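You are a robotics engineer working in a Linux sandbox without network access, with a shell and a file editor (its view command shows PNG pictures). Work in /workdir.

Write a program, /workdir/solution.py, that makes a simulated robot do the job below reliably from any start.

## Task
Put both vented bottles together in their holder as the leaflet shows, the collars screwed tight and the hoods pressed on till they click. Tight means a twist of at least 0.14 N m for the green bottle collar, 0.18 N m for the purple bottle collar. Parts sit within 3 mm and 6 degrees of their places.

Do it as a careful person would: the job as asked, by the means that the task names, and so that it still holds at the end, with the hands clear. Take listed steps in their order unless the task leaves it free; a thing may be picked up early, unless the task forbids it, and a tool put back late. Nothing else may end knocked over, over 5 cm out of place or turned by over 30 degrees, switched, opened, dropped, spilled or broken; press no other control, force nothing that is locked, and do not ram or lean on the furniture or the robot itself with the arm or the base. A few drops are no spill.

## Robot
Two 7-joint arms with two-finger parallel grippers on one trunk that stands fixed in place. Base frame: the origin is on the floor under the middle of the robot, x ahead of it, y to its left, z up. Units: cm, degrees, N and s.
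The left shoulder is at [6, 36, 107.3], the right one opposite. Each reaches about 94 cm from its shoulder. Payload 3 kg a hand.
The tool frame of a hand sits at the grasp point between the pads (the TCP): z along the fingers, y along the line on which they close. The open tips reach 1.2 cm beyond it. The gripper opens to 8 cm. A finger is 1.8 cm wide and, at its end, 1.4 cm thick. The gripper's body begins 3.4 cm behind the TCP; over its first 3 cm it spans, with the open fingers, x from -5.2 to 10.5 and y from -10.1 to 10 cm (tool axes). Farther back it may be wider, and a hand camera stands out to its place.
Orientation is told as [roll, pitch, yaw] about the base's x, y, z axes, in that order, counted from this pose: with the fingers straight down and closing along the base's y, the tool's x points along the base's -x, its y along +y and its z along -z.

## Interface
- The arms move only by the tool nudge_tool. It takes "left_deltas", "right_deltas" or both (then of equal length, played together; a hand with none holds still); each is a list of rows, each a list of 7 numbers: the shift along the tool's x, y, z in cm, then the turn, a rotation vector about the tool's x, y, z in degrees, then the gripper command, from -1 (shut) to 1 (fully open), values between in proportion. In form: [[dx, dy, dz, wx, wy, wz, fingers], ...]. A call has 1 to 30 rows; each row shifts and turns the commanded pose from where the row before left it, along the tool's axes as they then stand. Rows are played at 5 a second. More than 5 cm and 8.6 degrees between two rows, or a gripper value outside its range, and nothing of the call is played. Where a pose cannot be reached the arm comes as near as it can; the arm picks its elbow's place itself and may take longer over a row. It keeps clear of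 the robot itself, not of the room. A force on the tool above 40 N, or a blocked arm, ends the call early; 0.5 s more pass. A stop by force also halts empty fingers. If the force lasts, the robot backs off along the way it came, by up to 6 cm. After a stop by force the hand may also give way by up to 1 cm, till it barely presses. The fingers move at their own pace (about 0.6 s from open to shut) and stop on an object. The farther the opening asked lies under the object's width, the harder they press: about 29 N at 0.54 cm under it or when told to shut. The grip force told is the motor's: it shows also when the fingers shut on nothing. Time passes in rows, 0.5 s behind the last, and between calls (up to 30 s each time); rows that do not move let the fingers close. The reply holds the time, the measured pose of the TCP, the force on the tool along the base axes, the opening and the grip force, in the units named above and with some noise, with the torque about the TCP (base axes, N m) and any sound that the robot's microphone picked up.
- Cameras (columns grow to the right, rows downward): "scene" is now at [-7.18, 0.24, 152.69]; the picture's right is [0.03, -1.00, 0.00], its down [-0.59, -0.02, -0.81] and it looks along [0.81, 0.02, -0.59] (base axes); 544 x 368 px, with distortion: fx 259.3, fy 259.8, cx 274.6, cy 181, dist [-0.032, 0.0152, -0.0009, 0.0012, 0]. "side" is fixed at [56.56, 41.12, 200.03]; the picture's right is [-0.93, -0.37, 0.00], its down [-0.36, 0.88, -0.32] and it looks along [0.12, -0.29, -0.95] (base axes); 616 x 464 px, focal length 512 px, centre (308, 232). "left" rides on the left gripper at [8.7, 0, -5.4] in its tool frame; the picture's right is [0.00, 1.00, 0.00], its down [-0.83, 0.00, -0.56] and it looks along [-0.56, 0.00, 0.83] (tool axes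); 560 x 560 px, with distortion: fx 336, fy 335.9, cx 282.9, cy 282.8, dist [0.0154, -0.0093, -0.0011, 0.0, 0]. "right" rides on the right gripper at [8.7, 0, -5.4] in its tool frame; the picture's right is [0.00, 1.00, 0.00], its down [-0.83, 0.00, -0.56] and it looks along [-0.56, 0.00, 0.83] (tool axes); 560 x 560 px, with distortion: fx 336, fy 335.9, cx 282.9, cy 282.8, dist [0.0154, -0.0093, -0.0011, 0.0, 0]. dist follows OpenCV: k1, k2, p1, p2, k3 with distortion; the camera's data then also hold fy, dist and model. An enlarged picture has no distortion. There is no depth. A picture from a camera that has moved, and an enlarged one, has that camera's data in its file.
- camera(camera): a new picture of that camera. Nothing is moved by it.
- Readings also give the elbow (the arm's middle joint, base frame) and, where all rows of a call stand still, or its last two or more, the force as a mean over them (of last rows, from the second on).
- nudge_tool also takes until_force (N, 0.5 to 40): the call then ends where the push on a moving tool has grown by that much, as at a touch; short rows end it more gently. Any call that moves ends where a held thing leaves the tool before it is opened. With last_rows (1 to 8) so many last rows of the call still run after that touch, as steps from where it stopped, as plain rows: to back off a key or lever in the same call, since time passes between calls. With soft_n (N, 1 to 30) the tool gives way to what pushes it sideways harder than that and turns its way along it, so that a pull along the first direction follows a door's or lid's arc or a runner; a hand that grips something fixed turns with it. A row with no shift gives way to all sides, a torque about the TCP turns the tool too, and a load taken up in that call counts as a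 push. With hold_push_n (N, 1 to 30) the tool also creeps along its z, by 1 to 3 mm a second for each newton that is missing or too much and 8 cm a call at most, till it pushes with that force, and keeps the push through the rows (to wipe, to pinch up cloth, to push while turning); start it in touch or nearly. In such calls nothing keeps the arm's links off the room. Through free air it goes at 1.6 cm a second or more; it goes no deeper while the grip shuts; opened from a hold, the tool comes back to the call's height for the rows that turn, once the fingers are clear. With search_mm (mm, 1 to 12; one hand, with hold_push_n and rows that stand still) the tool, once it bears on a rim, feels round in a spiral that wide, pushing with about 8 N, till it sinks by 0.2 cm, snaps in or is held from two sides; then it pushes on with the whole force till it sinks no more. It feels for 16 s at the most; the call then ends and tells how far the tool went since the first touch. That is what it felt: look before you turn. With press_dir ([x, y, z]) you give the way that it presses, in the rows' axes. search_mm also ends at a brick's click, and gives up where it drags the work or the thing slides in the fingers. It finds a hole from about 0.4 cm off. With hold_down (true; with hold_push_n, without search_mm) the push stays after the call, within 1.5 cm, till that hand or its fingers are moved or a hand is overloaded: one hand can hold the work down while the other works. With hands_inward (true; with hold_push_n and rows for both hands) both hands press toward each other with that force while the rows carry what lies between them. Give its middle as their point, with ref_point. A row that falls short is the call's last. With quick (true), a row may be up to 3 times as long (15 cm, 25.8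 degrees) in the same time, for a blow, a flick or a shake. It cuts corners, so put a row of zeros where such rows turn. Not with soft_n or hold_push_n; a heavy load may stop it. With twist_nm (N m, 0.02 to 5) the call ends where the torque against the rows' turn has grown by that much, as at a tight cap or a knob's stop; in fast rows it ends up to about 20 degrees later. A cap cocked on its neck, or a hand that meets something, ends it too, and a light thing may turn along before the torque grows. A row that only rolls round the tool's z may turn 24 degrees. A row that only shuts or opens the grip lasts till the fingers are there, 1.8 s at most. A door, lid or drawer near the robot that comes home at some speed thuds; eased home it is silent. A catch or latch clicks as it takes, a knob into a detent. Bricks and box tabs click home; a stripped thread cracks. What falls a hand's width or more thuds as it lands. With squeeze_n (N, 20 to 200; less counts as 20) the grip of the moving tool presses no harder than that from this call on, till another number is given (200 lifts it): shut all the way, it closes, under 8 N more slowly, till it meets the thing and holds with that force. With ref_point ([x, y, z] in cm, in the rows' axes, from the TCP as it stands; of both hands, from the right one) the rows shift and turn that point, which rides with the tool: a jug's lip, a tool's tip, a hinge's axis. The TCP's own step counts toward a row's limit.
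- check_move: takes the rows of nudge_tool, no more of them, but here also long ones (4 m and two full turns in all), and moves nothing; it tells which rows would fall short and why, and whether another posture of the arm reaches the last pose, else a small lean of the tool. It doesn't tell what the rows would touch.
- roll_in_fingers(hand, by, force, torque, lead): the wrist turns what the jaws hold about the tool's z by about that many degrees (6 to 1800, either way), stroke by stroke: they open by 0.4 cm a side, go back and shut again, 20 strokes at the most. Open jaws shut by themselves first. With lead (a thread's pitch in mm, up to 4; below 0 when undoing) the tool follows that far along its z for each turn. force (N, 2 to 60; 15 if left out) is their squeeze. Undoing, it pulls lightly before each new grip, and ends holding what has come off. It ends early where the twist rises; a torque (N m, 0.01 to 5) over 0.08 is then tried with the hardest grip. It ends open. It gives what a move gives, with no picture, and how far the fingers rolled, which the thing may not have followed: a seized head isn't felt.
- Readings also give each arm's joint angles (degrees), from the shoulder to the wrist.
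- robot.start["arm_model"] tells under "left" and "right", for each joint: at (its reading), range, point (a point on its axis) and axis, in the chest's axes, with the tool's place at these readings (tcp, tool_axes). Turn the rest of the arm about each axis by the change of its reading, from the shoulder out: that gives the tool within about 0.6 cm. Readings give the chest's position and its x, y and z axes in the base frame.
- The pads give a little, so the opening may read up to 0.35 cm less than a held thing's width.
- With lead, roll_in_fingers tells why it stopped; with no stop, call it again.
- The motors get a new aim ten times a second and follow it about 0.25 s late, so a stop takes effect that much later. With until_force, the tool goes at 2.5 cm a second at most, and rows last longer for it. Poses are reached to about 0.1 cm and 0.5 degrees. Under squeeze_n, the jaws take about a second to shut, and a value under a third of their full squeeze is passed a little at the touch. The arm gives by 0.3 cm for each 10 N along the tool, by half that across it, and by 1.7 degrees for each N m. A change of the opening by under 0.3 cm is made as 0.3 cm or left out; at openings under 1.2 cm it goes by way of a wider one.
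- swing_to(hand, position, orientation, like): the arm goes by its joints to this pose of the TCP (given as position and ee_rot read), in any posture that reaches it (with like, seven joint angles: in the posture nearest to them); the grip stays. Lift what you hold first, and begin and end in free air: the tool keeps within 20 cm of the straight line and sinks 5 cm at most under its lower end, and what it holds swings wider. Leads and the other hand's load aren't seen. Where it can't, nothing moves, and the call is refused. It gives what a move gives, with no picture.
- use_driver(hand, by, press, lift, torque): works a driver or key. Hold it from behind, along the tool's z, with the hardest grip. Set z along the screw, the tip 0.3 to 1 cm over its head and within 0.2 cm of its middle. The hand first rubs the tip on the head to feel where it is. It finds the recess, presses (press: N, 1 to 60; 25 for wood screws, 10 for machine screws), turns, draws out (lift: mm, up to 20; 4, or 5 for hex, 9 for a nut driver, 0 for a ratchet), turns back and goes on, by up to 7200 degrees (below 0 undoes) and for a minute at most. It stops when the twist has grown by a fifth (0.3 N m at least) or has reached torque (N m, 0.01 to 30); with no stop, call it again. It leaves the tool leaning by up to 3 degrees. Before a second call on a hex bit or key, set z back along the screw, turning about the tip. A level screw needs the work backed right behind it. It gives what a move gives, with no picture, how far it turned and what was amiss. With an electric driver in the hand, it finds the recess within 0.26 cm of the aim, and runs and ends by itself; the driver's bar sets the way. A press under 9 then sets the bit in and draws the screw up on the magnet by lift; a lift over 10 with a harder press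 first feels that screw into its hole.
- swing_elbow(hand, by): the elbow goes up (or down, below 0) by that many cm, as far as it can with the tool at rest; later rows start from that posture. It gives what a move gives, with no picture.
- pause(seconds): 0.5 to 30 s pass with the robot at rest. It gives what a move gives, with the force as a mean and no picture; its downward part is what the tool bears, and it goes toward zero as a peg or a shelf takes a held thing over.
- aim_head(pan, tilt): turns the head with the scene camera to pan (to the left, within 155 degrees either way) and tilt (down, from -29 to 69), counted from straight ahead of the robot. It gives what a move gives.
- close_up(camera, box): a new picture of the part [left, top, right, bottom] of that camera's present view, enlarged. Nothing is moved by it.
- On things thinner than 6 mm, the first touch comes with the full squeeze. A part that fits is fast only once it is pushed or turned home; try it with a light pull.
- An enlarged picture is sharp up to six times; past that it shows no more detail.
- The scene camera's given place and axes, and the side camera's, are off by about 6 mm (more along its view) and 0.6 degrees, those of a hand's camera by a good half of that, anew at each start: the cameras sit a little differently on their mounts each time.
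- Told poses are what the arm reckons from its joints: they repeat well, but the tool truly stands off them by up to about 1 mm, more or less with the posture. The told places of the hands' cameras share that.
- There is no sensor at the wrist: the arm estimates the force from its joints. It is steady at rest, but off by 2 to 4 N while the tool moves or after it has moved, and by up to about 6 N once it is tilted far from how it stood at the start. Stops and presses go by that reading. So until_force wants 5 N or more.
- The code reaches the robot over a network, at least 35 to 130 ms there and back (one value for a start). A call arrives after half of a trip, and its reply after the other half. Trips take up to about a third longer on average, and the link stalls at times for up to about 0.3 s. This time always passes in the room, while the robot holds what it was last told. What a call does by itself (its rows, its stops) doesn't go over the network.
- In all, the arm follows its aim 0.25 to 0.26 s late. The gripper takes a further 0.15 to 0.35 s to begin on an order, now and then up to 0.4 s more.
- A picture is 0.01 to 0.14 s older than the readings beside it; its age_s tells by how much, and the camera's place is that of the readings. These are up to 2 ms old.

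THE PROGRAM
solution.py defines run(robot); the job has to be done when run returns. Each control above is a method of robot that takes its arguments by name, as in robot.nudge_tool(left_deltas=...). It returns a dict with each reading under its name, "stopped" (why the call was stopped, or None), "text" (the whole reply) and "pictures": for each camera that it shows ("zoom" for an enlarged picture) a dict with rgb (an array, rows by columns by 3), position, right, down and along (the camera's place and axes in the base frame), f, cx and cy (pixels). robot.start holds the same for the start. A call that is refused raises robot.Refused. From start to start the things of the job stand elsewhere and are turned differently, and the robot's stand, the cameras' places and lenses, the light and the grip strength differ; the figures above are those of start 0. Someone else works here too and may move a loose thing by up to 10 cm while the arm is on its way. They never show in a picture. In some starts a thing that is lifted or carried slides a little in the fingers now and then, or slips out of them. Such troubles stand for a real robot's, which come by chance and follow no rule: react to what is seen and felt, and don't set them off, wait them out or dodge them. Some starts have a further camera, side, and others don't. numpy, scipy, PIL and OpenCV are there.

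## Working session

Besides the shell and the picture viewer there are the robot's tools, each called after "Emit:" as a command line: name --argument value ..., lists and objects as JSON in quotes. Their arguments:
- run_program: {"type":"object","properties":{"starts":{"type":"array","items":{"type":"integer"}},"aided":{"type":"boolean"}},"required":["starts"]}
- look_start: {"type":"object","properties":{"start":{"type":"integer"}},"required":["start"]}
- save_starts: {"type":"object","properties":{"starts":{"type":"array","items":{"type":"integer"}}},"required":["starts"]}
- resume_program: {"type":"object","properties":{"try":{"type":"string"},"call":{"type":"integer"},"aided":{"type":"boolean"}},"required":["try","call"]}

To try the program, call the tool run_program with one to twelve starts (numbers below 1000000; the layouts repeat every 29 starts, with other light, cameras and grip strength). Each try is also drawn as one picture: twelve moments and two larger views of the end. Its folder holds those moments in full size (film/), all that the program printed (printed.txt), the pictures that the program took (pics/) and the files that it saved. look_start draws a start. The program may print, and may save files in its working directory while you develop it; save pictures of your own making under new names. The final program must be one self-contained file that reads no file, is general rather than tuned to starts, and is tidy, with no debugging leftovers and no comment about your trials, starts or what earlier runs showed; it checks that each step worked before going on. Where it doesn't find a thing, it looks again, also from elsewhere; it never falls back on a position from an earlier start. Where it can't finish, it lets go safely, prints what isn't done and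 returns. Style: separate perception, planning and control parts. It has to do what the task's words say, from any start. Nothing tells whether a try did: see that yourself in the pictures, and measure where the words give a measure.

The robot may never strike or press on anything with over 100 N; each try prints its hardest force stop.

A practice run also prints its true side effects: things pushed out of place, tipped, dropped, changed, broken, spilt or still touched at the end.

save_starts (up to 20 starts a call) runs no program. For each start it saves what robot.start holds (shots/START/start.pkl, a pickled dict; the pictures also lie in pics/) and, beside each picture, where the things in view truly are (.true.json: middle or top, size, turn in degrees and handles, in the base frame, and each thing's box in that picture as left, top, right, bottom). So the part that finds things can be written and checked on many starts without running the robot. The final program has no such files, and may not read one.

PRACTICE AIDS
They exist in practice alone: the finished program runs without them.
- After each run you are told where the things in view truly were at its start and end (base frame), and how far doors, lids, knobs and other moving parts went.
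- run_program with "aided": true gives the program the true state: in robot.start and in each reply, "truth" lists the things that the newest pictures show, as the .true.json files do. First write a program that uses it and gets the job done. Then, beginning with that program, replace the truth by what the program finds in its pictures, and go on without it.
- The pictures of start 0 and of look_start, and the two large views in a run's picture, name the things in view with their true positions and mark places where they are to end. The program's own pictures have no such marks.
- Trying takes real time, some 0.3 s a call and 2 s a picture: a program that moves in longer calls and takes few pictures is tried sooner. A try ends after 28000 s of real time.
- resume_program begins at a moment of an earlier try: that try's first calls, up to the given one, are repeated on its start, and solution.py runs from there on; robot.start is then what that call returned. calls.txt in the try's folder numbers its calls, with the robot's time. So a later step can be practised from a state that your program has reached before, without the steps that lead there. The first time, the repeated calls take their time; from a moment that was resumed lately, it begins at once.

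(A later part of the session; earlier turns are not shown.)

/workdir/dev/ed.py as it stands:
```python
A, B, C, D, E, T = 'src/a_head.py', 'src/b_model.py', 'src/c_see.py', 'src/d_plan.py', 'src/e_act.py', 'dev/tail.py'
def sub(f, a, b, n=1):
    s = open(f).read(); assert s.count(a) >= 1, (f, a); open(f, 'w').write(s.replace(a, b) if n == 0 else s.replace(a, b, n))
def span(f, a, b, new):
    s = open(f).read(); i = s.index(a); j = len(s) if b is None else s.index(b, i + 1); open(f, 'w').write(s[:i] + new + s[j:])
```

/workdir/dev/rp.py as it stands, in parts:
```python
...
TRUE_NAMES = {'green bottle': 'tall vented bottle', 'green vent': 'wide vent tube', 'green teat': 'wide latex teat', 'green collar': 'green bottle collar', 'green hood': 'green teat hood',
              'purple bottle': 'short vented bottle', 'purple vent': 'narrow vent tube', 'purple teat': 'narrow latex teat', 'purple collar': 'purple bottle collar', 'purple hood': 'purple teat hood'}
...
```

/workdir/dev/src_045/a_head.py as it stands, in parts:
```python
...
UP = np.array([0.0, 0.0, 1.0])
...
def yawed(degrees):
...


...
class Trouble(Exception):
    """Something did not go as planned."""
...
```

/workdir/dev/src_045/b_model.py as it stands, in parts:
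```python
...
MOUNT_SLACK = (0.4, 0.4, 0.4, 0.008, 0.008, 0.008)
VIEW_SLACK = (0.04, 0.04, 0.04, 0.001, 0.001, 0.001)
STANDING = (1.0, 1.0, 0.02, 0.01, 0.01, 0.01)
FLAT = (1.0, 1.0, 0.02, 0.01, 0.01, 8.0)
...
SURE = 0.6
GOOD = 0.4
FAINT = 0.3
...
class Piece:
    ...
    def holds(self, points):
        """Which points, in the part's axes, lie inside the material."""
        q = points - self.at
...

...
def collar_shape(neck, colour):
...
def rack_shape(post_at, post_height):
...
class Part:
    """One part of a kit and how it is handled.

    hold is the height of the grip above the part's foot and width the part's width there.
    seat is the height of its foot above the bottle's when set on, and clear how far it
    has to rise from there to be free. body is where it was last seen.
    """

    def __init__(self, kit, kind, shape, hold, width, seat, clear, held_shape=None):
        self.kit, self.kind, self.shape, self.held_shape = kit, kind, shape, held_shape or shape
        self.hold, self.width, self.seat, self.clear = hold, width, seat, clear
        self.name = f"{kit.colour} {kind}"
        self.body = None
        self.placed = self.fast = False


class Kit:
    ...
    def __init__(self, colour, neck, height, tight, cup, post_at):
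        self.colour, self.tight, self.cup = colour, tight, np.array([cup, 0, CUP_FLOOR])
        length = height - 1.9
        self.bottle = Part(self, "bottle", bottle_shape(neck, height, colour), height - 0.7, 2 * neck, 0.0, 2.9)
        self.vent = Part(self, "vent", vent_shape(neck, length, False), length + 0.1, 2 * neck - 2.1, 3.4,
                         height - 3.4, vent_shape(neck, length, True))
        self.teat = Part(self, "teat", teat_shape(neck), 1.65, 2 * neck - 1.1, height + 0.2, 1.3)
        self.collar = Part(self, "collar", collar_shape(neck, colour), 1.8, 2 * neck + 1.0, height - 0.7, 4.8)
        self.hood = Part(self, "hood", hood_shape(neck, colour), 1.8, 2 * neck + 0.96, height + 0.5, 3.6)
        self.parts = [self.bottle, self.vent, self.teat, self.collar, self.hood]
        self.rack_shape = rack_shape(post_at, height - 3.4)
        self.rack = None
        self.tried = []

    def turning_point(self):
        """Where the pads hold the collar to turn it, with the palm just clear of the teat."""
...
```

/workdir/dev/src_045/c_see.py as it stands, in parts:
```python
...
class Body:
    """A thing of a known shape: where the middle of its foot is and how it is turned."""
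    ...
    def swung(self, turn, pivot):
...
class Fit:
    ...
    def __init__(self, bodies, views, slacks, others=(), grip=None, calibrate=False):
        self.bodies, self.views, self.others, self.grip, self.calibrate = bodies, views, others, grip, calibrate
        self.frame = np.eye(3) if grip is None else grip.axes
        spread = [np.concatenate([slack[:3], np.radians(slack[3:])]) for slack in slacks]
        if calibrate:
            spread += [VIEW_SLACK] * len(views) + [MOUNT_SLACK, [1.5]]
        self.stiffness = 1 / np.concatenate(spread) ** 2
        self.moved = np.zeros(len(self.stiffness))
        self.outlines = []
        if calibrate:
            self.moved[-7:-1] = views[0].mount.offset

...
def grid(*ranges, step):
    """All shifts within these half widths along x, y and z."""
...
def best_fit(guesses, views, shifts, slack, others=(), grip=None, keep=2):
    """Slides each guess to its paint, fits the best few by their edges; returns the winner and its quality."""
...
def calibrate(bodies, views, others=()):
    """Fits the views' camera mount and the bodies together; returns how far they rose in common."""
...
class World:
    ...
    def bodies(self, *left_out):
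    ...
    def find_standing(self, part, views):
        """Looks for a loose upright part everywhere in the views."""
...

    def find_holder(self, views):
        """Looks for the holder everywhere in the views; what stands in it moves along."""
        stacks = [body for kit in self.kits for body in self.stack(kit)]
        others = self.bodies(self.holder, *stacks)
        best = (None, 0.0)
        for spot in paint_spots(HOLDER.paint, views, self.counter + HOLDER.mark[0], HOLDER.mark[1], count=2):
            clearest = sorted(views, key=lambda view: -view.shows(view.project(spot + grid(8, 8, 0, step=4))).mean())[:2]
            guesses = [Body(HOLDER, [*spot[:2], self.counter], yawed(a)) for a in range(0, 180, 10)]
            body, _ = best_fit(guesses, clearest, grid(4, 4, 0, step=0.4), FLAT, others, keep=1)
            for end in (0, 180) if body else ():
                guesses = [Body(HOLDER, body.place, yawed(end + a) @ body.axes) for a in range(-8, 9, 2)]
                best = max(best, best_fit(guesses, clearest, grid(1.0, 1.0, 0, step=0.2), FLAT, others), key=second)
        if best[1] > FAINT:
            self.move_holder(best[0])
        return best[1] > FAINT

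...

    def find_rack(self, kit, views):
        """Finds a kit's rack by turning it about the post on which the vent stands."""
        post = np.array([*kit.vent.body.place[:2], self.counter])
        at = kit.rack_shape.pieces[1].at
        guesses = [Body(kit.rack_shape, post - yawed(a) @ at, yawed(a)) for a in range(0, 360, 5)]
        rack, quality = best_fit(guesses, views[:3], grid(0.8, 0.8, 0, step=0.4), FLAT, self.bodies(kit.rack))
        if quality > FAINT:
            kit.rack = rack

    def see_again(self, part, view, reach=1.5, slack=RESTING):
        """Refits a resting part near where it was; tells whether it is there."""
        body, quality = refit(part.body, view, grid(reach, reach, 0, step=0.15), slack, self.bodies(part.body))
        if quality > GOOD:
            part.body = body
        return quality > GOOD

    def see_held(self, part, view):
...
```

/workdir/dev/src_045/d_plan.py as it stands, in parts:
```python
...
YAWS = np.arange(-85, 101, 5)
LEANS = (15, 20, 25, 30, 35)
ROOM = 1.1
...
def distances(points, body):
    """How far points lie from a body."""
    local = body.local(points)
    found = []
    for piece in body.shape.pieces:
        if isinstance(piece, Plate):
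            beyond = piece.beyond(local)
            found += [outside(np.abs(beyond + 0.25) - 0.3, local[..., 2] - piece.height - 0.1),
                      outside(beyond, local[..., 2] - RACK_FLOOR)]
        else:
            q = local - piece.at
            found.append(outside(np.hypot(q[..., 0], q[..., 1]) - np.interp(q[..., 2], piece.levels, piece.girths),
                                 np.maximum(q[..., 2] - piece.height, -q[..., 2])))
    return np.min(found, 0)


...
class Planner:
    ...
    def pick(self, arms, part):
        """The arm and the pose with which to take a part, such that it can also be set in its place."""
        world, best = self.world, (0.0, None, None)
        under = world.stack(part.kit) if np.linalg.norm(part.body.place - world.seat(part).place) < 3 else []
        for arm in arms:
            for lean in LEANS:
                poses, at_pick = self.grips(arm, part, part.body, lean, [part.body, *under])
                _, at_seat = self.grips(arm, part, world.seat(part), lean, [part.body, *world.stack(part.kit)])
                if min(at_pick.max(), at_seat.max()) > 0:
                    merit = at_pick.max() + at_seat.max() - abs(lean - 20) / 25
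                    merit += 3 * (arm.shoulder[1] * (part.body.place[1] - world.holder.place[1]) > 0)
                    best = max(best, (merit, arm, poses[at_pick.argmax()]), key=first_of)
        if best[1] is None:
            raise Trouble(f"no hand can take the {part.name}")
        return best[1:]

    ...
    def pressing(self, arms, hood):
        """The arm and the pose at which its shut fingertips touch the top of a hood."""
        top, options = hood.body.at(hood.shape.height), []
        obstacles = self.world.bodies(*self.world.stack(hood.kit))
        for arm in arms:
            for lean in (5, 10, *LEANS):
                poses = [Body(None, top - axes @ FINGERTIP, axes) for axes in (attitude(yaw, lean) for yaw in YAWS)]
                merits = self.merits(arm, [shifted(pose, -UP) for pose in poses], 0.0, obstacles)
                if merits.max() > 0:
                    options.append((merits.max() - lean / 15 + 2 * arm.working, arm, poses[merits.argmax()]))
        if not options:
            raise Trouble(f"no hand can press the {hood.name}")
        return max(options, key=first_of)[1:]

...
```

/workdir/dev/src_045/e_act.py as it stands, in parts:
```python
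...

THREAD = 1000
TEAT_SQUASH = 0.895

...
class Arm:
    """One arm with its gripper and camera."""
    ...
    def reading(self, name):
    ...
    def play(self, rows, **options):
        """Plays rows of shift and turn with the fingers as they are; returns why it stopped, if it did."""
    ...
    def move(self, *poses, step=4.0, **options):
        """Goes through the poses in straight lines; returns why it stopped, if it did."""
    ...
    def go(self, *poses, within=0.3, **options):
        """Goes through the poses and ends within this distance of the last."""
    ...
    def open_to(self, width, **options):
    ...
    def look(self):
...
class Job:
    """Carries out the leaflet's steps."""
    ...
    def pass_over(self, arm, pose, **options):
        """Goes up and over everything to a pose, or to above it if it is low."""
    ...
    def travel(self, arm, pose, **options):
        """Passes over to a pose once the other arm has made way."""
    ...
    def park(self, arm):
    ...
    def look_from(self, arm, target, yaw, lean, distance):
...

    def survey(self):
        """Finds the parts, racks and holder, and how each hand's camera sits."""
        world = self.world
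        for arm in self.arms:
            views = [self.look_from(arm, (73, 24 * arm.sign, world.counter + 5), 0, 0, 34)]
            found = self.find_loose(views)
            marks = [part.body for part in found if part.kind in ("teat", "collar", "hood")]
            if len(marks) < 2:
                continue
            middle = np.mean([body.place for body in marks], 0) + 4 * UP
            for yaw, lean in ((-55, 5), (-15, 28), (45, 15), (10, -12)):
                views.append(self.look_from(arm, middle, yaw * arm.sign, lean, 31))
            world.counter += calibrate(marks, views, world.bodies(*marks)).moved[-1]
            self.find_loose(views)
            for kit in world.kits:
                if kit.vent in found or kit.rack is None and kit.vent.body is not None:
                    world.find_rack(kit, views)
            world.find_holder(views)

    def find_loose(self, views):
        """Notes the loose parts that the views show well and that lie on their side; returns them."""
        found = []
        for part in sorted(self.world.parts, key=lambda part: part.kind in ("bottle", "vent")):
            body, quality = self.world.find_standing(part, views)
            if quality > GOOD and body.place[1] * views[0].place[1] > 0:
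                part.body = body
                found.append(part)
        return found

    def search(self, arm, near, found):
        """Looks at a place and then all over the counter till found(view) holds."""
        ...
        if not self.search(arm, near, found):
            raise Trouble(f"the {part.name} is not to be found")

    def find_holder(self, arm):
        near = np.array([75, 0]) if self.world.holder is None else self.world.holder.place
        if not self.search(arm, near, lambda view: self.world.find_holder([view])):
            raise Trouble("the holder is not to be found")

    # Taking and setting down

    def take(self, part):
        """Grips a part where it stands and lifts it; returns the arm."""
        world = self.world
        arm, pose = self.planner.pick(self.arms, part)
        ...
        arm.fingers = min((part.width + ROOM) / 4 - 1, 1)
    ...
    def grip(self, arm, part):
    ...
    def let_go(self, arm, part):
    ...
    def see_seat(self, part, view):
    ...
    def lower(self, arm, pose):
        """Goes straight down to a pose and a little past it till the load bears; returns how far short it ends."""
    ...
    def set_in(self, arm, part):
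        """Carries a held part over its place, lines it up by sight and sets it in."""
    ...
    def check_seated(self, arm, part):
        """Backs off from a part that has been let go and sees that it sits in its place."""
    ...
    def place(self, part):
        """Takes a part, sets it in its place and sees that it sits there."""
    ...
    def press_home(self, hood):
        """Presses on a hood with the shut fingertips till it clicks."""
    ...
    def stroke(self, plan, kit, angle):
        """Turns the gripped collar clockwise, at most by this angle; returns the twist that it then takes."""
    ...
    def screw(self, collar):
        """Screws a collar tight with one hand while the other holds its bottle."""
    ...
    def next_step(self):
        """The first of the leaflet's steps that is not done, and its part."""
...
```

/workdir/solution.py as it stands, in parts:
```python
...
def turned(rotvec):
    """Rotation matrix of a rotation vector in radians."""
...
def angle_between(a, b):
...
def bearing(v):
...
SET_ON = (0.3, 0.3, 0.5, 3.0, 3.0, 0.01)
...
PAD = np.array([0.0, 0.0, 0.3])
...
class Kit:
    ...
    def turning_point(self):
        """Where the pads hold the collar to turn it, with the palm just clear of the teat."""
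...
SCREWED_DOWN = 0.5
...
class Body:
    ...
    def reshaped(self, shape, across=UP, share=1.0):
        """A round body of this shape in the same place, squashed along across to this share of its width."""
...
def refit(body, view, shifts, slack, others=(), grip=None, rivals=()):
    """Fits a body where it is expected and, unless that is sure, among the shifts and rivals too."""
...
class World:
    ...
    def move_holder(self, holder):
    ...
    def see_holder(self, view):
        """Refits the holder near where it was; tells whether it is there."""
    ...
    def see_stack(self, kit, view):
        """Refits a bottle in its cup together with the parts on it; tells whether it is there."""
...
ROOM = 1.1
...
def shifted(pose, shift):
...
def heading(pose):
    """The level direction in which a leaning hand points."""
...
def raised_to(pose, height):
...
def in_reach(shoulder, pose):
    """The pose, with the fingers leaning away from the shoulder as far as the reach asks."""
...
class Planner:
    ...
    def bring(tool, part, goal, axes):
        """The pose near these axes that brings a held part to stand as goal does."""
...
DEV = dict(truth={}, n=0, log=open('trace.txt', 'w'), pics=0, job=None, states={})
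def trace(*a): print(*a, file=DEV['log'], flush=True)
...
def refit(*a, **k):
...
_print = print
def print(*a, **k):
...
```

```bash
cd /workdir && cp -r src dev/src_045 && cat > /tmp/e1.py <<'E'
exec(open('dev/ed.py').read())
# planner: rack rim, leans
sub(D, "LEANS = (15, 20, 25, 30, 35)", "LEANS = (5, 10, 15, 20, 25, 30, 35)")
sub(D, "for lean in (5, 10, *LEANS):", "for lean in LEANS:")
sub(D, "local[..., 2] - piece.height - 0.1),", "local[..., 2] - piece.height + 0.1),")
sub(B, "collar_shape(neck, colour), 1.8,", "collar_shape(neck, colour), 1.85,")
sub(C, "[MOUNT_SLACK, [1.5]]", "[MOUNT_SLACK, [COUNTER_SLACK]]")
sub(B, "STANDING = (", "COUNTER_SLACK = 0.1\nSTANDING = (")
sub(B, "    has to rise from there to be free. body is where it was last seen.", "    has to rise from there to be free. body is where it was last seen, sureness how\n    clearly it was found there, and home where it was last taken from.")
sub(B, "        self.body = None\n", "        self.body = self.home = None\n        self.sureness = 0.0\n")
sub(B, "        self.tried = []\n", "        self.tried = []\n        self.turned = 0.0\n")

sub(C, '''    def find_holder(self, views):''', '''    def find_loose(self, views):
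        """Notes the loose parts that the views show well; returns them."""
        found = []
        for part in sorted(self.parts, key=lambda part: part.kind in ("bottle", "vent")):
            body, quality = (None, 0.0) if part.placed else self.find_standing(part, views)
            if quality > (GOOD if part.body is None else min(part.sureness, SURE)):
                part.body, part.sureness = body, quality
                found.append(part)
        return found

    def find_holder(self, views):''')
span(C, "    def find_rack(self, kit, views):", "    def see_again", '''    def find_rack(self, kit, views):
        """Finds a kit's rack near where it was or, at first, by turning it about the post that holds the vent."""
        others = self.bodies(kit.rack)
        if kit.rack is not None:
            guesses = [kit.rack.swung(yawed(a), kit.rack.place) for a in range(-20, 21, 5)]
            rack, quality = best_fit(guesses, views[:3], grid(10, 10, 0, step=0.5), FLAT, others)
        elif kit.vent.body is not None:
            post, at = np.array([*kit.vent.body.place[:2], self.counter]), kit.rack_shape.pieces[1].at
            guesses = [Body(kit.rack_shape, post - yawed(a) @ at, yawed(a)) for a in range(0, 360, 5)]
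            rack, quality = best_fit(guesses, views[:3], grid(0.8, 0.8, 0, step=0.4), FLAT, others)
        else:
            return
        if quality > (FAINT if kit.rack is None else GOOD):
            kit.rack = rack

''')

sub(E, "THREAD = 1000\n", "THREAD = 540\nMOST_TROUBLES = 14\n")
span(E, "    def survey(self):", "    # Taking and setting down", '''    def spots(self, first):
        """Points across the counter to look at, beginning at this y."""
        rest = sorted((-34, -12, 12, 34), key=lambda y: abs(y - first))
        return [np.array([76, y, self.world.counter + 4]) for y in (first, *rest)]

    def arm_for(self, place):
        """The arm that holds something or else the one on this side."""
        return max(self.arms, key=lambda arm: (arm.load is not None, arm.sign * place[1]))

    def survey(self, arm):
        """Finds the things on one side, and how that hand's camera sits."""
        world = self.world
        for y in (24, 34, 14):
            views = [self.look_from(arm, (73, y * arm.sign, world.counter + 5), 0, 0, 34)]
            near = [part for part in world.find_loose(views) if part.body.place[1] * arm.sign > 0]
            marks = [part.body for part in near if part.kind in ("teat", "collar", "hood")]
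            if len(marks) > 1:
                break
        else:
            raise Trouble(f"too few parts show on the {arm.side}")
        middle = np.mean([body.place for body in marks], 0) + 4 * UP
        for yaw, lean in ((-55, 5), (-15, 28), (45, 15), (10, -12)):
            views.append(self.look_from(arm, middle, yaw * arm.sign, lean, 31))
        world.counter += calibrate(marks, views, world.bodies(*marks)).moved[-1]
        arm.calibrated = True
        for part in near:
            part.sureness = GOOD
        for part in world.find_loose(views):
            if part.kind == "vent" and part.body.place[1] * arm.sign > 0:
                world.find_rack(part.kit, views)
        world.find_holder(views)

    def search(self, first, found):
        """Looks across the counter, at each spot from two sides, till found(views) holds."""
        for spot in self.spots(first):
            arm = self.arm_for(spot)
            if arm.sign * spot[1] > -15:
                if found([self.look_from(arm, spot, yaw * arm.sign, lean, 32) for yaw, lean in ((-25, 5), (20, 10))]):
                    return True
        return False

    def find_holder(self):
        world = self.world
        if not self.search(0 if world.holder is None else world.holder.place[1], world.find_holder):
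            raise Trouble("the holder is not to be found")

    def find_part(self, part):
        """Looks for a loose part, and anew at the things round it."""
        world = self.world

        def found(views):
            world.find_rack(part.kit, views)
            world.find_loose(views)
            return part.body is not None

        last = part.body or part.home or part.kit.rack or world.holder
        part.body = None
        if not self.search(last.place[1], found):
            raise Trouble(f"the {part.name} is not to be found")

    def take_stock(self, part):
        """After trouble with a part, sees where the holder, the tops of the stacks and that part are."""
        world = self.world
        on_stack = part.body is not None and part.kit.parts[0].placed | (part.kind == "bottle") and world.near_seat(part)
        if part.kit.bottle.placed or on_stack or part.lost:
            self.find_holder()
        if not part.placed:
            self.find_part(part)

''')
E
echo; sed -n 1,5p /tmp/e1.py >/dev/null; grep -n "slipped\|TRUTH" runs/0[1-4]*/printed.txt | grep -v "^runs/02[5-8]" | cut -c1-190 | head -50
```

```text
runs/021_start0/printed.txt:35:    print('   TRUTH %d %s %s -> %s tilt %g yaw %g->%g' % (DEV['n'], t['name'], old['centre'], t['centre'], t['tilt'], old['yaw'], t['yaw']))
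runs/021_start3/printed.txt:35:    print('   TRUTH %d %s %s -> %s tilt %g yaw %g->%g' % (DEV['n'], t['name'], old['centre'], t['centre'], t['tilt'], old['yaw'], t['yaw']))
runs/021_start4/printed.txt:1:   TRUTH 54 carrot chunk [109.0, 23.0, 92.8] -> [109.0, 13.0, 92.8] tilt 0 yaw -90->-90
runs/021_start4/printed.txt:2:   TRUTH 85 carrot chunk [109.0, 13.0, 92.8] -> [109.0, 23.0, 92.8] tilt 0 yaw -90->-90
runs/021_start4/printed.txt:3:   TRUTH 96 carrot chunk [109.0, 23.0, 92.8] -> [109.0, 13.0, 92.8] tilt 0 yaw -90->-90
runs/021_start4/printed.txt:5:   TRUTH 113 narrow latex teat [70.1, -14.2, 93.4] -> [70.3, -16.2, 93.4] tilt 0 yaw -175->174
runs/021_start4/printed.txt:6:Trouble: the purple teat slipped out of the fingers
runs/021_start4/printed.txt:7:   TRUTH 152 carrot chunk [109.0, 13.0, 92.8] -> [109.0, 23.0, 92.8] tilt 0 yaw -90->-90
runs/021_start4/printed.txt:8:   TRUTH 155 carrot chunk [109.0, 23.0, 92.8] -> [109.0, 18.0, 92.8] tilt 0 yaw -90->-90
runs/021_start4/printed.txt:9:   TRUTH 156 carrot chunk [109.0, 18.0, 92.8] -> [109.0, 23.0, 92.8] tilt 0 yaw -90->-90
runs/021_start4/printed.txt:10:   TRUTH 156 carrot chunk [109.0, 23.0, 92.8] -> [109.0, 18.0, 92.8] tilt 0 yaw -90->-90
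runs/021_start4/printed.txt:11:   TRUTH 157 carrot chunk [109.0, 18.0, 92.8] -> [109.0, 23.0, 92.8] tilt 0 yaw -90->-90
runs/021_start4/printed.txt:12:   TRUTH 157 carrot chunk [109.0, 23.0, 92.8] -> [109.0, 18.0, 92.8] tilt 0 yaw -90->-90
runs/021_start4/printed.txt:14:   TRUTH 158 carrot chunk [109.0, 18.0, 92.8] -> [109.0, 23.0, 92.8] tilt 0 yaw -90->-90
runs/021_start4/printed.txt:15:   TRUTH 158 carrot chunk [109.0, 23.0, 92.8] -> [109.0, 18.0, 92.8] tilt 0 yaw -90->-90
runs/021_start4/printed.txt:16:   TRUTH 159 carrot chunk [109.0, 18.0, 92.8] -> [109.0, 23.0, 92.8] tilt 0 yaw -90->-90
runs/021_start4/printed.txt:17:   TRUTH 164 carrot chunk [109.0, 23.0, 92.8] -> [109.0, 18.0, 92.8] tilt 0 yaw -90->-90
runs/021_start4/printed.txt:18:   TRUTH 164 carrot chunk [109.0, 18.0, 92.8] -> [109.0, 23.0, 92.8] tilt 0 yaw -90->-90
runs/021_start4/printed.txt:19:   TRUTH 165 carrot chunk [109.0, 23.0, 92.8] -> [109.0, 18.0, 92.8] tilt 0 yaw -90->-90
runs/021_start4/printed.txt:20:   TRUTH 165 carrot chunk [109.0, 18.0, 92.8] -> [109.0, 23.0, 92.8] tilt 0 yaw -90->-90
runs/021_start4/printed.txt:21:   TRUTH 166 carrot chunk [109.0, 23.0, 92.8] -> [109.0, 18.0, 92.8] tilt 0 yaw -90->-90
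runs/021_start4/printed.txt:22:   TRUTH 167 carrot chunk [109.0, 18.0, 92.8] -> [109.0, 23.0, 92.8] tilt 0 yaw -90->-90
runs/021_start4/printed.txt:23:   TRUTH 168 carrot chunk [109.0, 23.0, 92.8] -> [109.0, 18.0, 92.8] tilt 0 yaw -90->-90
runs/021_start4/printed.txt:24:   TRUTH 168 carrot chunk [109.0, 18.0, 92.8] -> [109.0, 23.0, 92.8] tilt 0 yaw -90->-90
runs/021_start4/printed.txt:25:   TRUTH 169 carrot chunk [109.0, 23.0, 92.8] -> [109.0, 18.0, 92.8] tilt 0 yaw -90->-90
runs/021_start4/printed.txt:26:   TRUTH 169 carrot chunk [109.0, 18.0, 92.8] -> [109.0, 23.0, 92.8] tilt 0 yaw -90->-90
runs/021_start4/printed.txt:28:   TRUTH 170 carrot chunk [109.0, 23.0, 92.8] -> [109.0, 18.0, 92.8] tilt 0 yaw -90->-90
runs/021_start4/printed.txt:29:   TRUTH 170 carrot chunk [109.0, 18.0, 92.8] -> [109.0, 23.0, 92.8] tilt 0 yaw -90->-90
runs/021_start4/printed.txt:30:   TRUTH 171 carrot chunk [109.0, 23.0, 92.8] -> [109.0, 18.0, 92.8] tilt 0 yaw -90->-90
runs/021_start4/printed.txt:31:   TRUTH 176 carrot chunk [109.0, 18.0, 92.8] -> [109.0, 23.0, 92.8] tilt 0 yaw -90->-90
runs/021_start4/printed.txt:32:   TRUTH 177 carrot chunk [109.0, 23.0, 92.8] -> [109.0, 18.0, 92.8] tilt 0 yaw -90->-90
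runs/021_start4/printed.txt:33:   TRUTH 177 carrot chunk [109.0, 18.0, 92.8] -> [109.0, 23.0, 92.8] tilt 0 yaw -90->-90
runs/021_start4/printed.txt:34:   TRUTH 178 carrot chunk [109.0, 23.0, 92.8] -> [109.0, 18.0, 92.8] tilt 0 yaw -90->-90
runs/021_start4/printed.txt:35:   TRUTH 178 carrot chunk [109.0, 18.0, 92.8] -> [109.0, 23.0, 92.8] tilt 0 yaw -90->-90
runs/021_start4/printed.txt:36:   TRUTH 179 carrot chunk [109.0, 23.0, 92.8] -> [109.0, 18.0, 92.8] tilt 0 yaw -90->-90
runs/021_start4/printed.txt:37:   TRUTH 179 carrot chunk [109.0, 18.0, 92.8] -> [109.0, 23.0, 92.8] tilt 0 yaw -90->-90
runs/021_start4/printed.txt:38:   TRUTH 180 carrot chunk [109.0, 23.0, 92.8] -> [109.0, 18.0, 92.8] tilt 0 yaw -90->-90
runs/021_start4/printed.txt:39:   TRUTH 180 carrot chunk [109.0, 18.0, 92.8] -> [109.0, 23.0, 92.8] tilt 0 yaw -90->-90
runs/021_start4/printed.txt:40:   TRUTH 181 carrot chunk [109.0, 23.0, 92.8] -> [109.0, 18.0, 92.8] tilt 0 yaw -90->-90
runs/021_start4/printed.txt:41:   TRUTH 181 carrot chunk [109.0, 18.0, 92.8] -> [109.0, 23.0, 92.8] tilt 0 yaw -90->-90
runs/021_start4/printed.txt:43:   TRUTH 182 carrot chunk [109.0, 23.0, 92.8] -> [109.0, 18.0, 92.8] tilt 0 yaw -90->-90
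runs/021_start4/printed.txt:44:   TRUTH 182 carrot chunk [109.0, 18.0, 92.8] -> [109.0, 23.0, 92.8] tilt 0 yaw -90->-90
runs/021_start4/printed.txt:45:   TRUTH 183 carrot chunk [109.0, 23.0, 92.8] -> [109.0, 18.0, 92.8] tilt 0 yaw -90->-90
runs/021_start4/printed.txt:46:   TRUTH 188 carrot chunk [109.0, 18.0, 92.8] -> [109.0, 23.0, 92.8] tilt 0 yaw -90->-90
runs/021_start4/printed.txt:47:   TRUTH 189 carrot chunk [109.0, 23.0, 92.8] -> [109.0, 18.0, 92.8] tilt 0 yaw -90->-90
runs/021_start4/printed.txt:48:   TRUTH 189 carrot chunk [109.0, 18.0, 92.8] -> [109.0, 23.0, 92.8] tilt 0 yaw -90->-90
runs/021_start4/printed.txt:49:   TRUTH 190 carrot chunk [109.0, 23.0, 92.8] -> [109.0, 18.0, 92.8] tilt 0 yaw -90->-90
runs/021_start4/printed.txt:50:   TRUTH 190 carrot chunk [109.0, 18.0, 92.8] -> [109.0, 23.0, 92.8] tilt 0 yaw -90->-90
runs/021_start4/printed.txt:51:   TRUTH 191 carrot chunk [109.0, 23.0, 92.8] -> [109.0, 18.0, 92.8] tilt 0 yaw -90->-90
runs/021_start4/printed.txt:52:   TRUTH 191 carrot chunk [109.0, 18.0, 92.8] -> [109.0, 23.0, 92.8] tilt 0 yaw -90->-90
```

```bash
cd /workdir && python - <<'E'
s = open('/tmp/e1.py').read()
s = s[:s.index('    def find_holder(self):\n        world = self.world')] + '''    def find_holder(self):
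        """Looks for the holder; returns the views that show it."""
        world = self.world

        def found(views):
            return world.holder is not None and world.see_holder(views[-1], SURE) or world.find_holder(views)

        return self.search("holder", world.holder, found)

    def find_part(self, part):
        """Looks for a loose part, and anew at the things round it."""
        world = self.world

        def found(views):
            world.find_rack(part.kit, views)
            world.find_loose(views)
            return part.body is not None

        self.search(part.name, part.kit.rack, found)

    def take_stock(self):
        """Sees again where the holder is, what tops each stack and whether the part at work is on one."""
        world = self.world
        at_work, views = world.next_part(), self.find_holder()
        for kit in world.kits:
            for part in reversed(kit.parts):
                if part.placed or part is at_work:
                    if any(world.see_seated(part, view, FAINT if part.placed else GOOD) for view in views):
                        break
                    part.mislay()

\'\'\')
span(E, "    def search(self, first, found):", "    def find_holder(self):", \'\'\'    def search(self, name, near, found):
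        """Looks near a body and then across the counter till found(views) holds; returns those views."""
        first = 0 if near is None else near.place[1]
        for y in (first, *sorted((-36, -12, 12, 36), key=lambda y: abs(y - first))):
            arm = max(self.arms, key=lambda arm: (arm.load is not None, abs(y) < 9 and arm.working, arm.sign * y))
            if arm.sign * y > -15:
                spot = (76, y, self.world.counter + 4)
                views = [self.look_from(arm, spot, yaw * arm.sign, lean, 32) for yaw, lean in ((15, 10), (-25, 5))]
                if found(views):
                    return views
        raise Trouble(f"the {name} is not to be found")

\'\'\')
span(E, "    def spots(self, first):", "    def survey(self, arm):", "")
'''
s += r'''
sub(E, "        self.working = False\n", "        self.working = self.calibrated = False\n")
sub(E, "                self.find_holder(arm)\n", "                self.find_holder()\n")
sub(E, "        self.grip(arm, part)\n        part.body", "        self.grip(arm, part)\n        part.home, part.taken = part.body, arm.pose\n        part.body")
sub(B, "        self.body = self.home = None\n", "        self.body = self.home = self.taken = None\n")
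sub(B, "clearly it was found there, and home where it was last taken from.", "clearly it was found there, home where it was last taken from and taken with which pose.")
sub(B, "        self.placed = self.fast = False\n", """        self.placed = self.fastened = False
        self.turned = 0.0

    @property
    def needs_fastening(self):
        return self.kind in ("collar", "hood")

    @property
    def done(self):
        return self.placed and (self.fastened or not self.needs_fastening)

    def mislay(self):
        \"\"\"Forgets where the part is.\"\"\"
        self.body, self.placed, self.fastened = None, False, False
""")
sub(B, "        self.tried = []\n        self.turned = 0.0\n", "        self.tried = []\n")
sub(E, "THREAD = 540\nMOST_TROUBLES = 14\n", "MOST_TRIES = 6\nMOST_TURN = 1000\n")
sub(B, "SCREWED_DOWN = 0.5\n", "THREAD = 540\nSCREWED_DOWN = 0.5\n")
sub(C, "        return Body(part.shape, bottle.at(part.seat), bottle.axes)", "        return Body(part.shape, bottle.at(part.seat - SCREWED_DOWN * min(part.turned / THREAD, 1)), bottle.axes)")
sub(C, "    def stack(self, kit):", """    def next_part(self):
        \"\"\"The first part in the leaflet's order that is not done.\"\"\"
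        return next((part for step in zip(*(kit.parts for kit in self.kits)) for part in step if not part.done), None)

    def stack(self, kit):""")
sub(C, "def see_holder(self, view):", "def see_holder(self, view, least=FAINT):")
sub(C, "        if quality > FAINT:\n            self.move_holder(holder)\n        return quality > FAINT", "        if quality > least:\n            self.move_holder(holder)\n        return quality > least")
span(C, "    def see_seated(self, part, view):", None, """    def see_seat(self, part, view):
        \"\"\"Refits what a part is set on; tells whether that is there.\"\"\"
        return self.see_holder(view) if part.kind == "bottle" else self.see_stack(part.kit, view)

    def see_seated(self, part, view, least=FAINT):
        \"\"\"Tells whether a part is on its stack, and notes whether it sits there as it should.\"\"\"
        self.see_seat(part, view)
        seat, others = self.seat(part), self.bodies(part.body)
        rivals = [part.body.reshaped(part.shape)] if self.is_near_seat(part) else []
        body, quality = refit(seat, view, grid(0.3, 0.3, 1.0, step=0.1), SET_ON, others, rivals=rivals)
        if quality <= least:
            return False
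        off = (body.middle - seat.middle) @ seat.axes
        slack = 2 if part.needs_fastening else 1
        part.body = body
        part.placed = bool(np.hypot(*off[:2]) < 0.3 + 0.15 * slack and abs(off[2]) < 0.3 * slack
                           and angle_between(body.axis, seat.axis) < 4 + 2 * slack)
        print("   seated", part.name, off, "tilt %.1f" % angle_between(body.axis, seat.axis))
        return True

    def is_near_seat(self, part):
        return part.body is not None and np.linalg.norm(part.body.place - self.seat(part).place) < 3


""")
sub(D, "if np.linalg.norm(part.body.place - world.seat(part).place) < 3 else []", "if world.is_near_seat(part) else []")
span(E, "    def see_seat(self, part, view):", "    def lower(self", "")
sub(E, "if not self.see_seat(part, view):", "if not world.see_seat(part, view):")
span(E, "    def check_seated(self, arm, part):", "    # Screwing and pressing", """    def check_seated(self, arm, part):
        \"\"\"Backs off from a part that has been let go and sees that it sits in its place.\"\"\"
        arm.go(shifted(arm.pose, 3.0 * UP), within=0.2, step=2.0)
        if not (self.world.see_seated(part, arm.look()) and part.placed):
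            raise Trouble(f"the {part.name} does not sit in its place")

    def place(self, part):
        \"\"\"Takes a part, sets it in its place and sees that it sits there.\"\"\"
        if part.body is None:
            self.find_part(part)
        part.turned = 0.0
        arm = self.take(part)
        clicks = self.link.clicks
        self.set_in(arm, part)
        self.let_go(arm, part)
        part.fastened = part.kind == "hood" and self.link.clicks > clicks
        self.check_seated(arm, part)

    def put_back(self, arm):
        \"\"\"Sets what a hand holds down where it came from.\"\"\"
        part = arm.load
        pose = in_reach(arm.shoulder, self.planner.bring(arm.pose, part, part.home, part.taken.axes))
        self.travel(arm, shifted(pose, (part.clear + 1.0) * UP), within=0.1)
        arm.go(raised_to(shifted(pose, (part.clear + 1.0) * UP), 0), within=0.1, step=2.0, until_force=8)
        self.lower(arm, shifted(pose, -0.5 * UP))
        self.let_go(arm, part)

""")
sub(E, "arm.go(raised_to(shifted(pose, (part.clear + 1.0) * UP), 0), within=0.1, step=2.0, until_force=8)", "arm.move(shifted(pose, UP), step=1.0, until_force=8)")
sub(E, "hood.fast = self.link.clicks > clicks", "hood.fastened = self.link.clicks > clicks")
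sub(E, "if not hood.fast:", "if not hood.fastened:")
sub(E, "            arm.open_to(0, squeeze_n=25)\n            if abs(arm.opening - 2 * bottle", "            arm.open_to(0, squeeze_n=FIRM)\n            if abs(arm.opening - 2 * bottle")
sub(E, "TEAT_SQUASH = 0.895\n", "TEAT_SQUASH = 0.895\nGENTLE, FIRM = 22, 40\n")
sub(E, "    def twist(self, point):", """    def turn(self, angle, sink=0.0, **options):
        \"\"\"Turns clockwise about the upright through the pads while sinking; returns by how much it turned.\"\"\"
        first, count = self.pose, int(angle / 5) + 1
        down = -UP @ first.axes / count
        self.play([[*(down * sink), *(down * angle)]] * count + [np.zeros(6)] * 2, ref_point=PAD.tolist(), **options)
        return bearing(heading(first)) - bearing(heading(self.pose))

    def twist(self, point):""")
span(E, "    def stroke(self, plan, kit, angle):", "    def screw(self, collar):", """    @staticmethod
    def twist(plan, collar):
        \"\"\"The twist on a collar: the mean of what both hands feel.\"\"\"
        point = collar.kit.turning_point()
        return (plan.turner.twist(point) - plan.steady.twist(point)) / 2

    def wind_down(self, plan, collar):
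        \"\"\"Turns a collar down its thread in quick strokes, and then in small steps till it is tight.\"\"\"
        arm, start = plan.turner, plan.turner.pose
        idle, twists, most = [], [], max(MOST_TURN, collar.turned + 200)
        while collar.turned < most:
            arm.open_to(collar.width + ROOM)
            arm.go(start, within=0.15, step=2.0)
            idle.append(self.twist(plan, collar))
            to_run = THREAD - 15 - collar.turned
            arm.open_to(0, squeeze_n=GENTLE if to_run > 5 else FIRM)
            if abs(arm.opening - collar.width) > 0.5:
                raise Trouble(f"the fingers did not shut on the {collar.name}")
            if to_run > 5:
                collar.turned += arm.turn(min(plan.angle, to_run), sink=0.15, twist_nm=0.45)
                continue
            for _ in range(plan.angle // 2):
                collar.turned += arm.turn(2)
                twists.append(self.twist(plan, collar) - np.median(idle))
                print("   twist %d %.2f" % (collar.turned, twists[-1]))
                if collar.turned > THREAD and proves(twists, collar.kit.tight):
                    return
                if twists[-1] > 0.5:
                    break
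        raise Trouble(f"the {collar.name} does not get tight")

""")
sub(E, "            arm.open_to(collar.width + ROOM)\n            self.wind_down(plan, collar)\n        collar.fast = True\n        collar.seat -= SCREWED_DOWN\n", "            self.wind_down(plan, collar)\n            collar.fastened = True\n")
sub(E, "class Link:", """def proves(twists, least):
    \"\"\"Whether the latest of these noisy readings show beyond doubt a twist of at least this much.\"\"\"
    return any(np.mean(twists[-count:]) > least + 0.05 + 0.35 / count ** 0.5 for count in range(4, len(twists) + 1))


class Link:""")
span(E, "    def next_step(self):", None, """    def free(self, arm):
        \"\"\"Empties a hand and raises it.\"\"\"
        if arm.load is not None:
            self.put_back(arm)
        elif arm.reading("gripper_force") > 0.9 and arm.opening > 0.5:
            arm.open_to(arm.opening + ROOM)
        self.pass_over(arm, arm.pose)

    def go_on(self, upset):
        \"\"\"Does the steps that are left; after an upset it first frees the hands and takes stock.\"\"\"
        for arm in self.arms:
            if arm.working:
                self.free(arm)
        for arm in self.arms:
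            if not arm.calibrated:
                self.survey(arm)
        if upset or self.world.holder is None:
            self.take_stock()
        while part := self.world.next_part():
            if not part.placed:
                self.place(part)
            elif part.kind == "collar":
                self.screw(part)
            else:
                self.press_home(part)

    def work(self):
        \"\"\"Goes on till all is done or one part has given too much trouble.\"\"\"
        troubles = Counter()
        while max(troubles.values(), default=0) < MOST_TRIES:
            try:
                return self.go_on(upset=bool(troubles))
            except Trouble as trouble:
                print("Trouble:", trouble)
                troubles[self.world.next_part()] += 1

    def stand_back(self):
        \"\"\"Lets go of anything still held, once that rests on something, and clears the hands away.\"\"\"
        for arm in sorted(self.arms, key=lambda arm: not arm.working):
            with suppress(Trouble):
                self.free(arm)
            with suppress(Trouble):
                if arm.load is not None:
                    self.lower(arm, shifted(arm.pose, (self.world.counter + 1.5 - arm.pose.place[2]) * UP))
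                    self.let_go(arm, arm.load)
                self.park(arm)


def run(robot):
    job = Job(robot)
    job.work()
    job.stand_back()
    undone = [part.name for part in job.world.parts if not part.done]
    print("Not done: " + ", ".join(undone) if undone else "Both bottles are together.")
""")
sub(A, "from collections import namedtuple\nfrom contextlib import contextmanager", "from collections import Counter, namedtuple\nfrom contextlib import contextmanager, suppress")
sub(T, "p.seat, p.fast)", "p.turned, p.fastened)")
sub(T, "(p.name, np.array(r), true_err", "(p.name, r, true_err")
sub('dev/resume.py', "p.seat = seat; p.fast = fast[0] if fast else placed and p.kind != 'collar'", "p.turned = seat if len(fast) and seat > 30 else 0; p.fastened = bool(fast and fast[0]); p.sureness = 0.6")
sub('dev/resume.py', "a.working = a.side == side", "a.working = a.side == side; a.calibrated = True")
sub('dev/resume.py', "    job.work()", "    job.work(); job.stand_back(); _print('undone', [p.name for p in w.parts if not p.done])")
sub('dev/rp.py', "p.placed = placed; p.seat = seat", "p.placed = placed; p.turned = seat if seat > 30 else 0")
'''
open('/tmp/e1.py','w').write(s)
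E
python /tmp/e1.py && cat > dev/x17.py <<'E'

_turn, _wind = Arm.turn, Job.wind_down
def wind_down(self, plan, collar):
    kit = collar.kit; acc = [0, None]; log = []
    def rel():
        T = DEV['truth']
        if not T: return 0
        a = (T[TRUE_NAMES[collar.name]]['yaw'] - T[TRUE_NAMES[kit.bottle.name]]['yaw'])
        if acc[1] is not None: acc[0] += (acc[1] - a + 180) % 360 - 180
        acc[1] = a; return acc[0]
    def turn(arm, angle, **k):
        r = _turn(arm, angle, **k); log.append(rel()); trace('#   true', log[-1]); return r
    rel(); Arm.turn = turn
    try: _wind(self, plan, collar)
    finally: Arm.turn = _turn; _print('LOCK', kit.colour, 'hand %d' % collar.turned, 'true', *[int(x) for x in log[-8:]])
Job.wind_down = wind_down
E
dev/mk.sh dev/x17.py && python -m pyflakes solution.py 2>/dev/null | head; sed -n '/def survey/,/# Taking and/p' src/e_act.py | head -5
```

```text
1838 solution.py
    def survey(self, arm):
        """Finds the things on one side, and how that hand's camera sits."""
        world = self.world
        for y in (24, 34, 14):
            views = [self.look_from(arm, (73, y * arm.sign, world.counter + 5), 0, 0, 34)]
```

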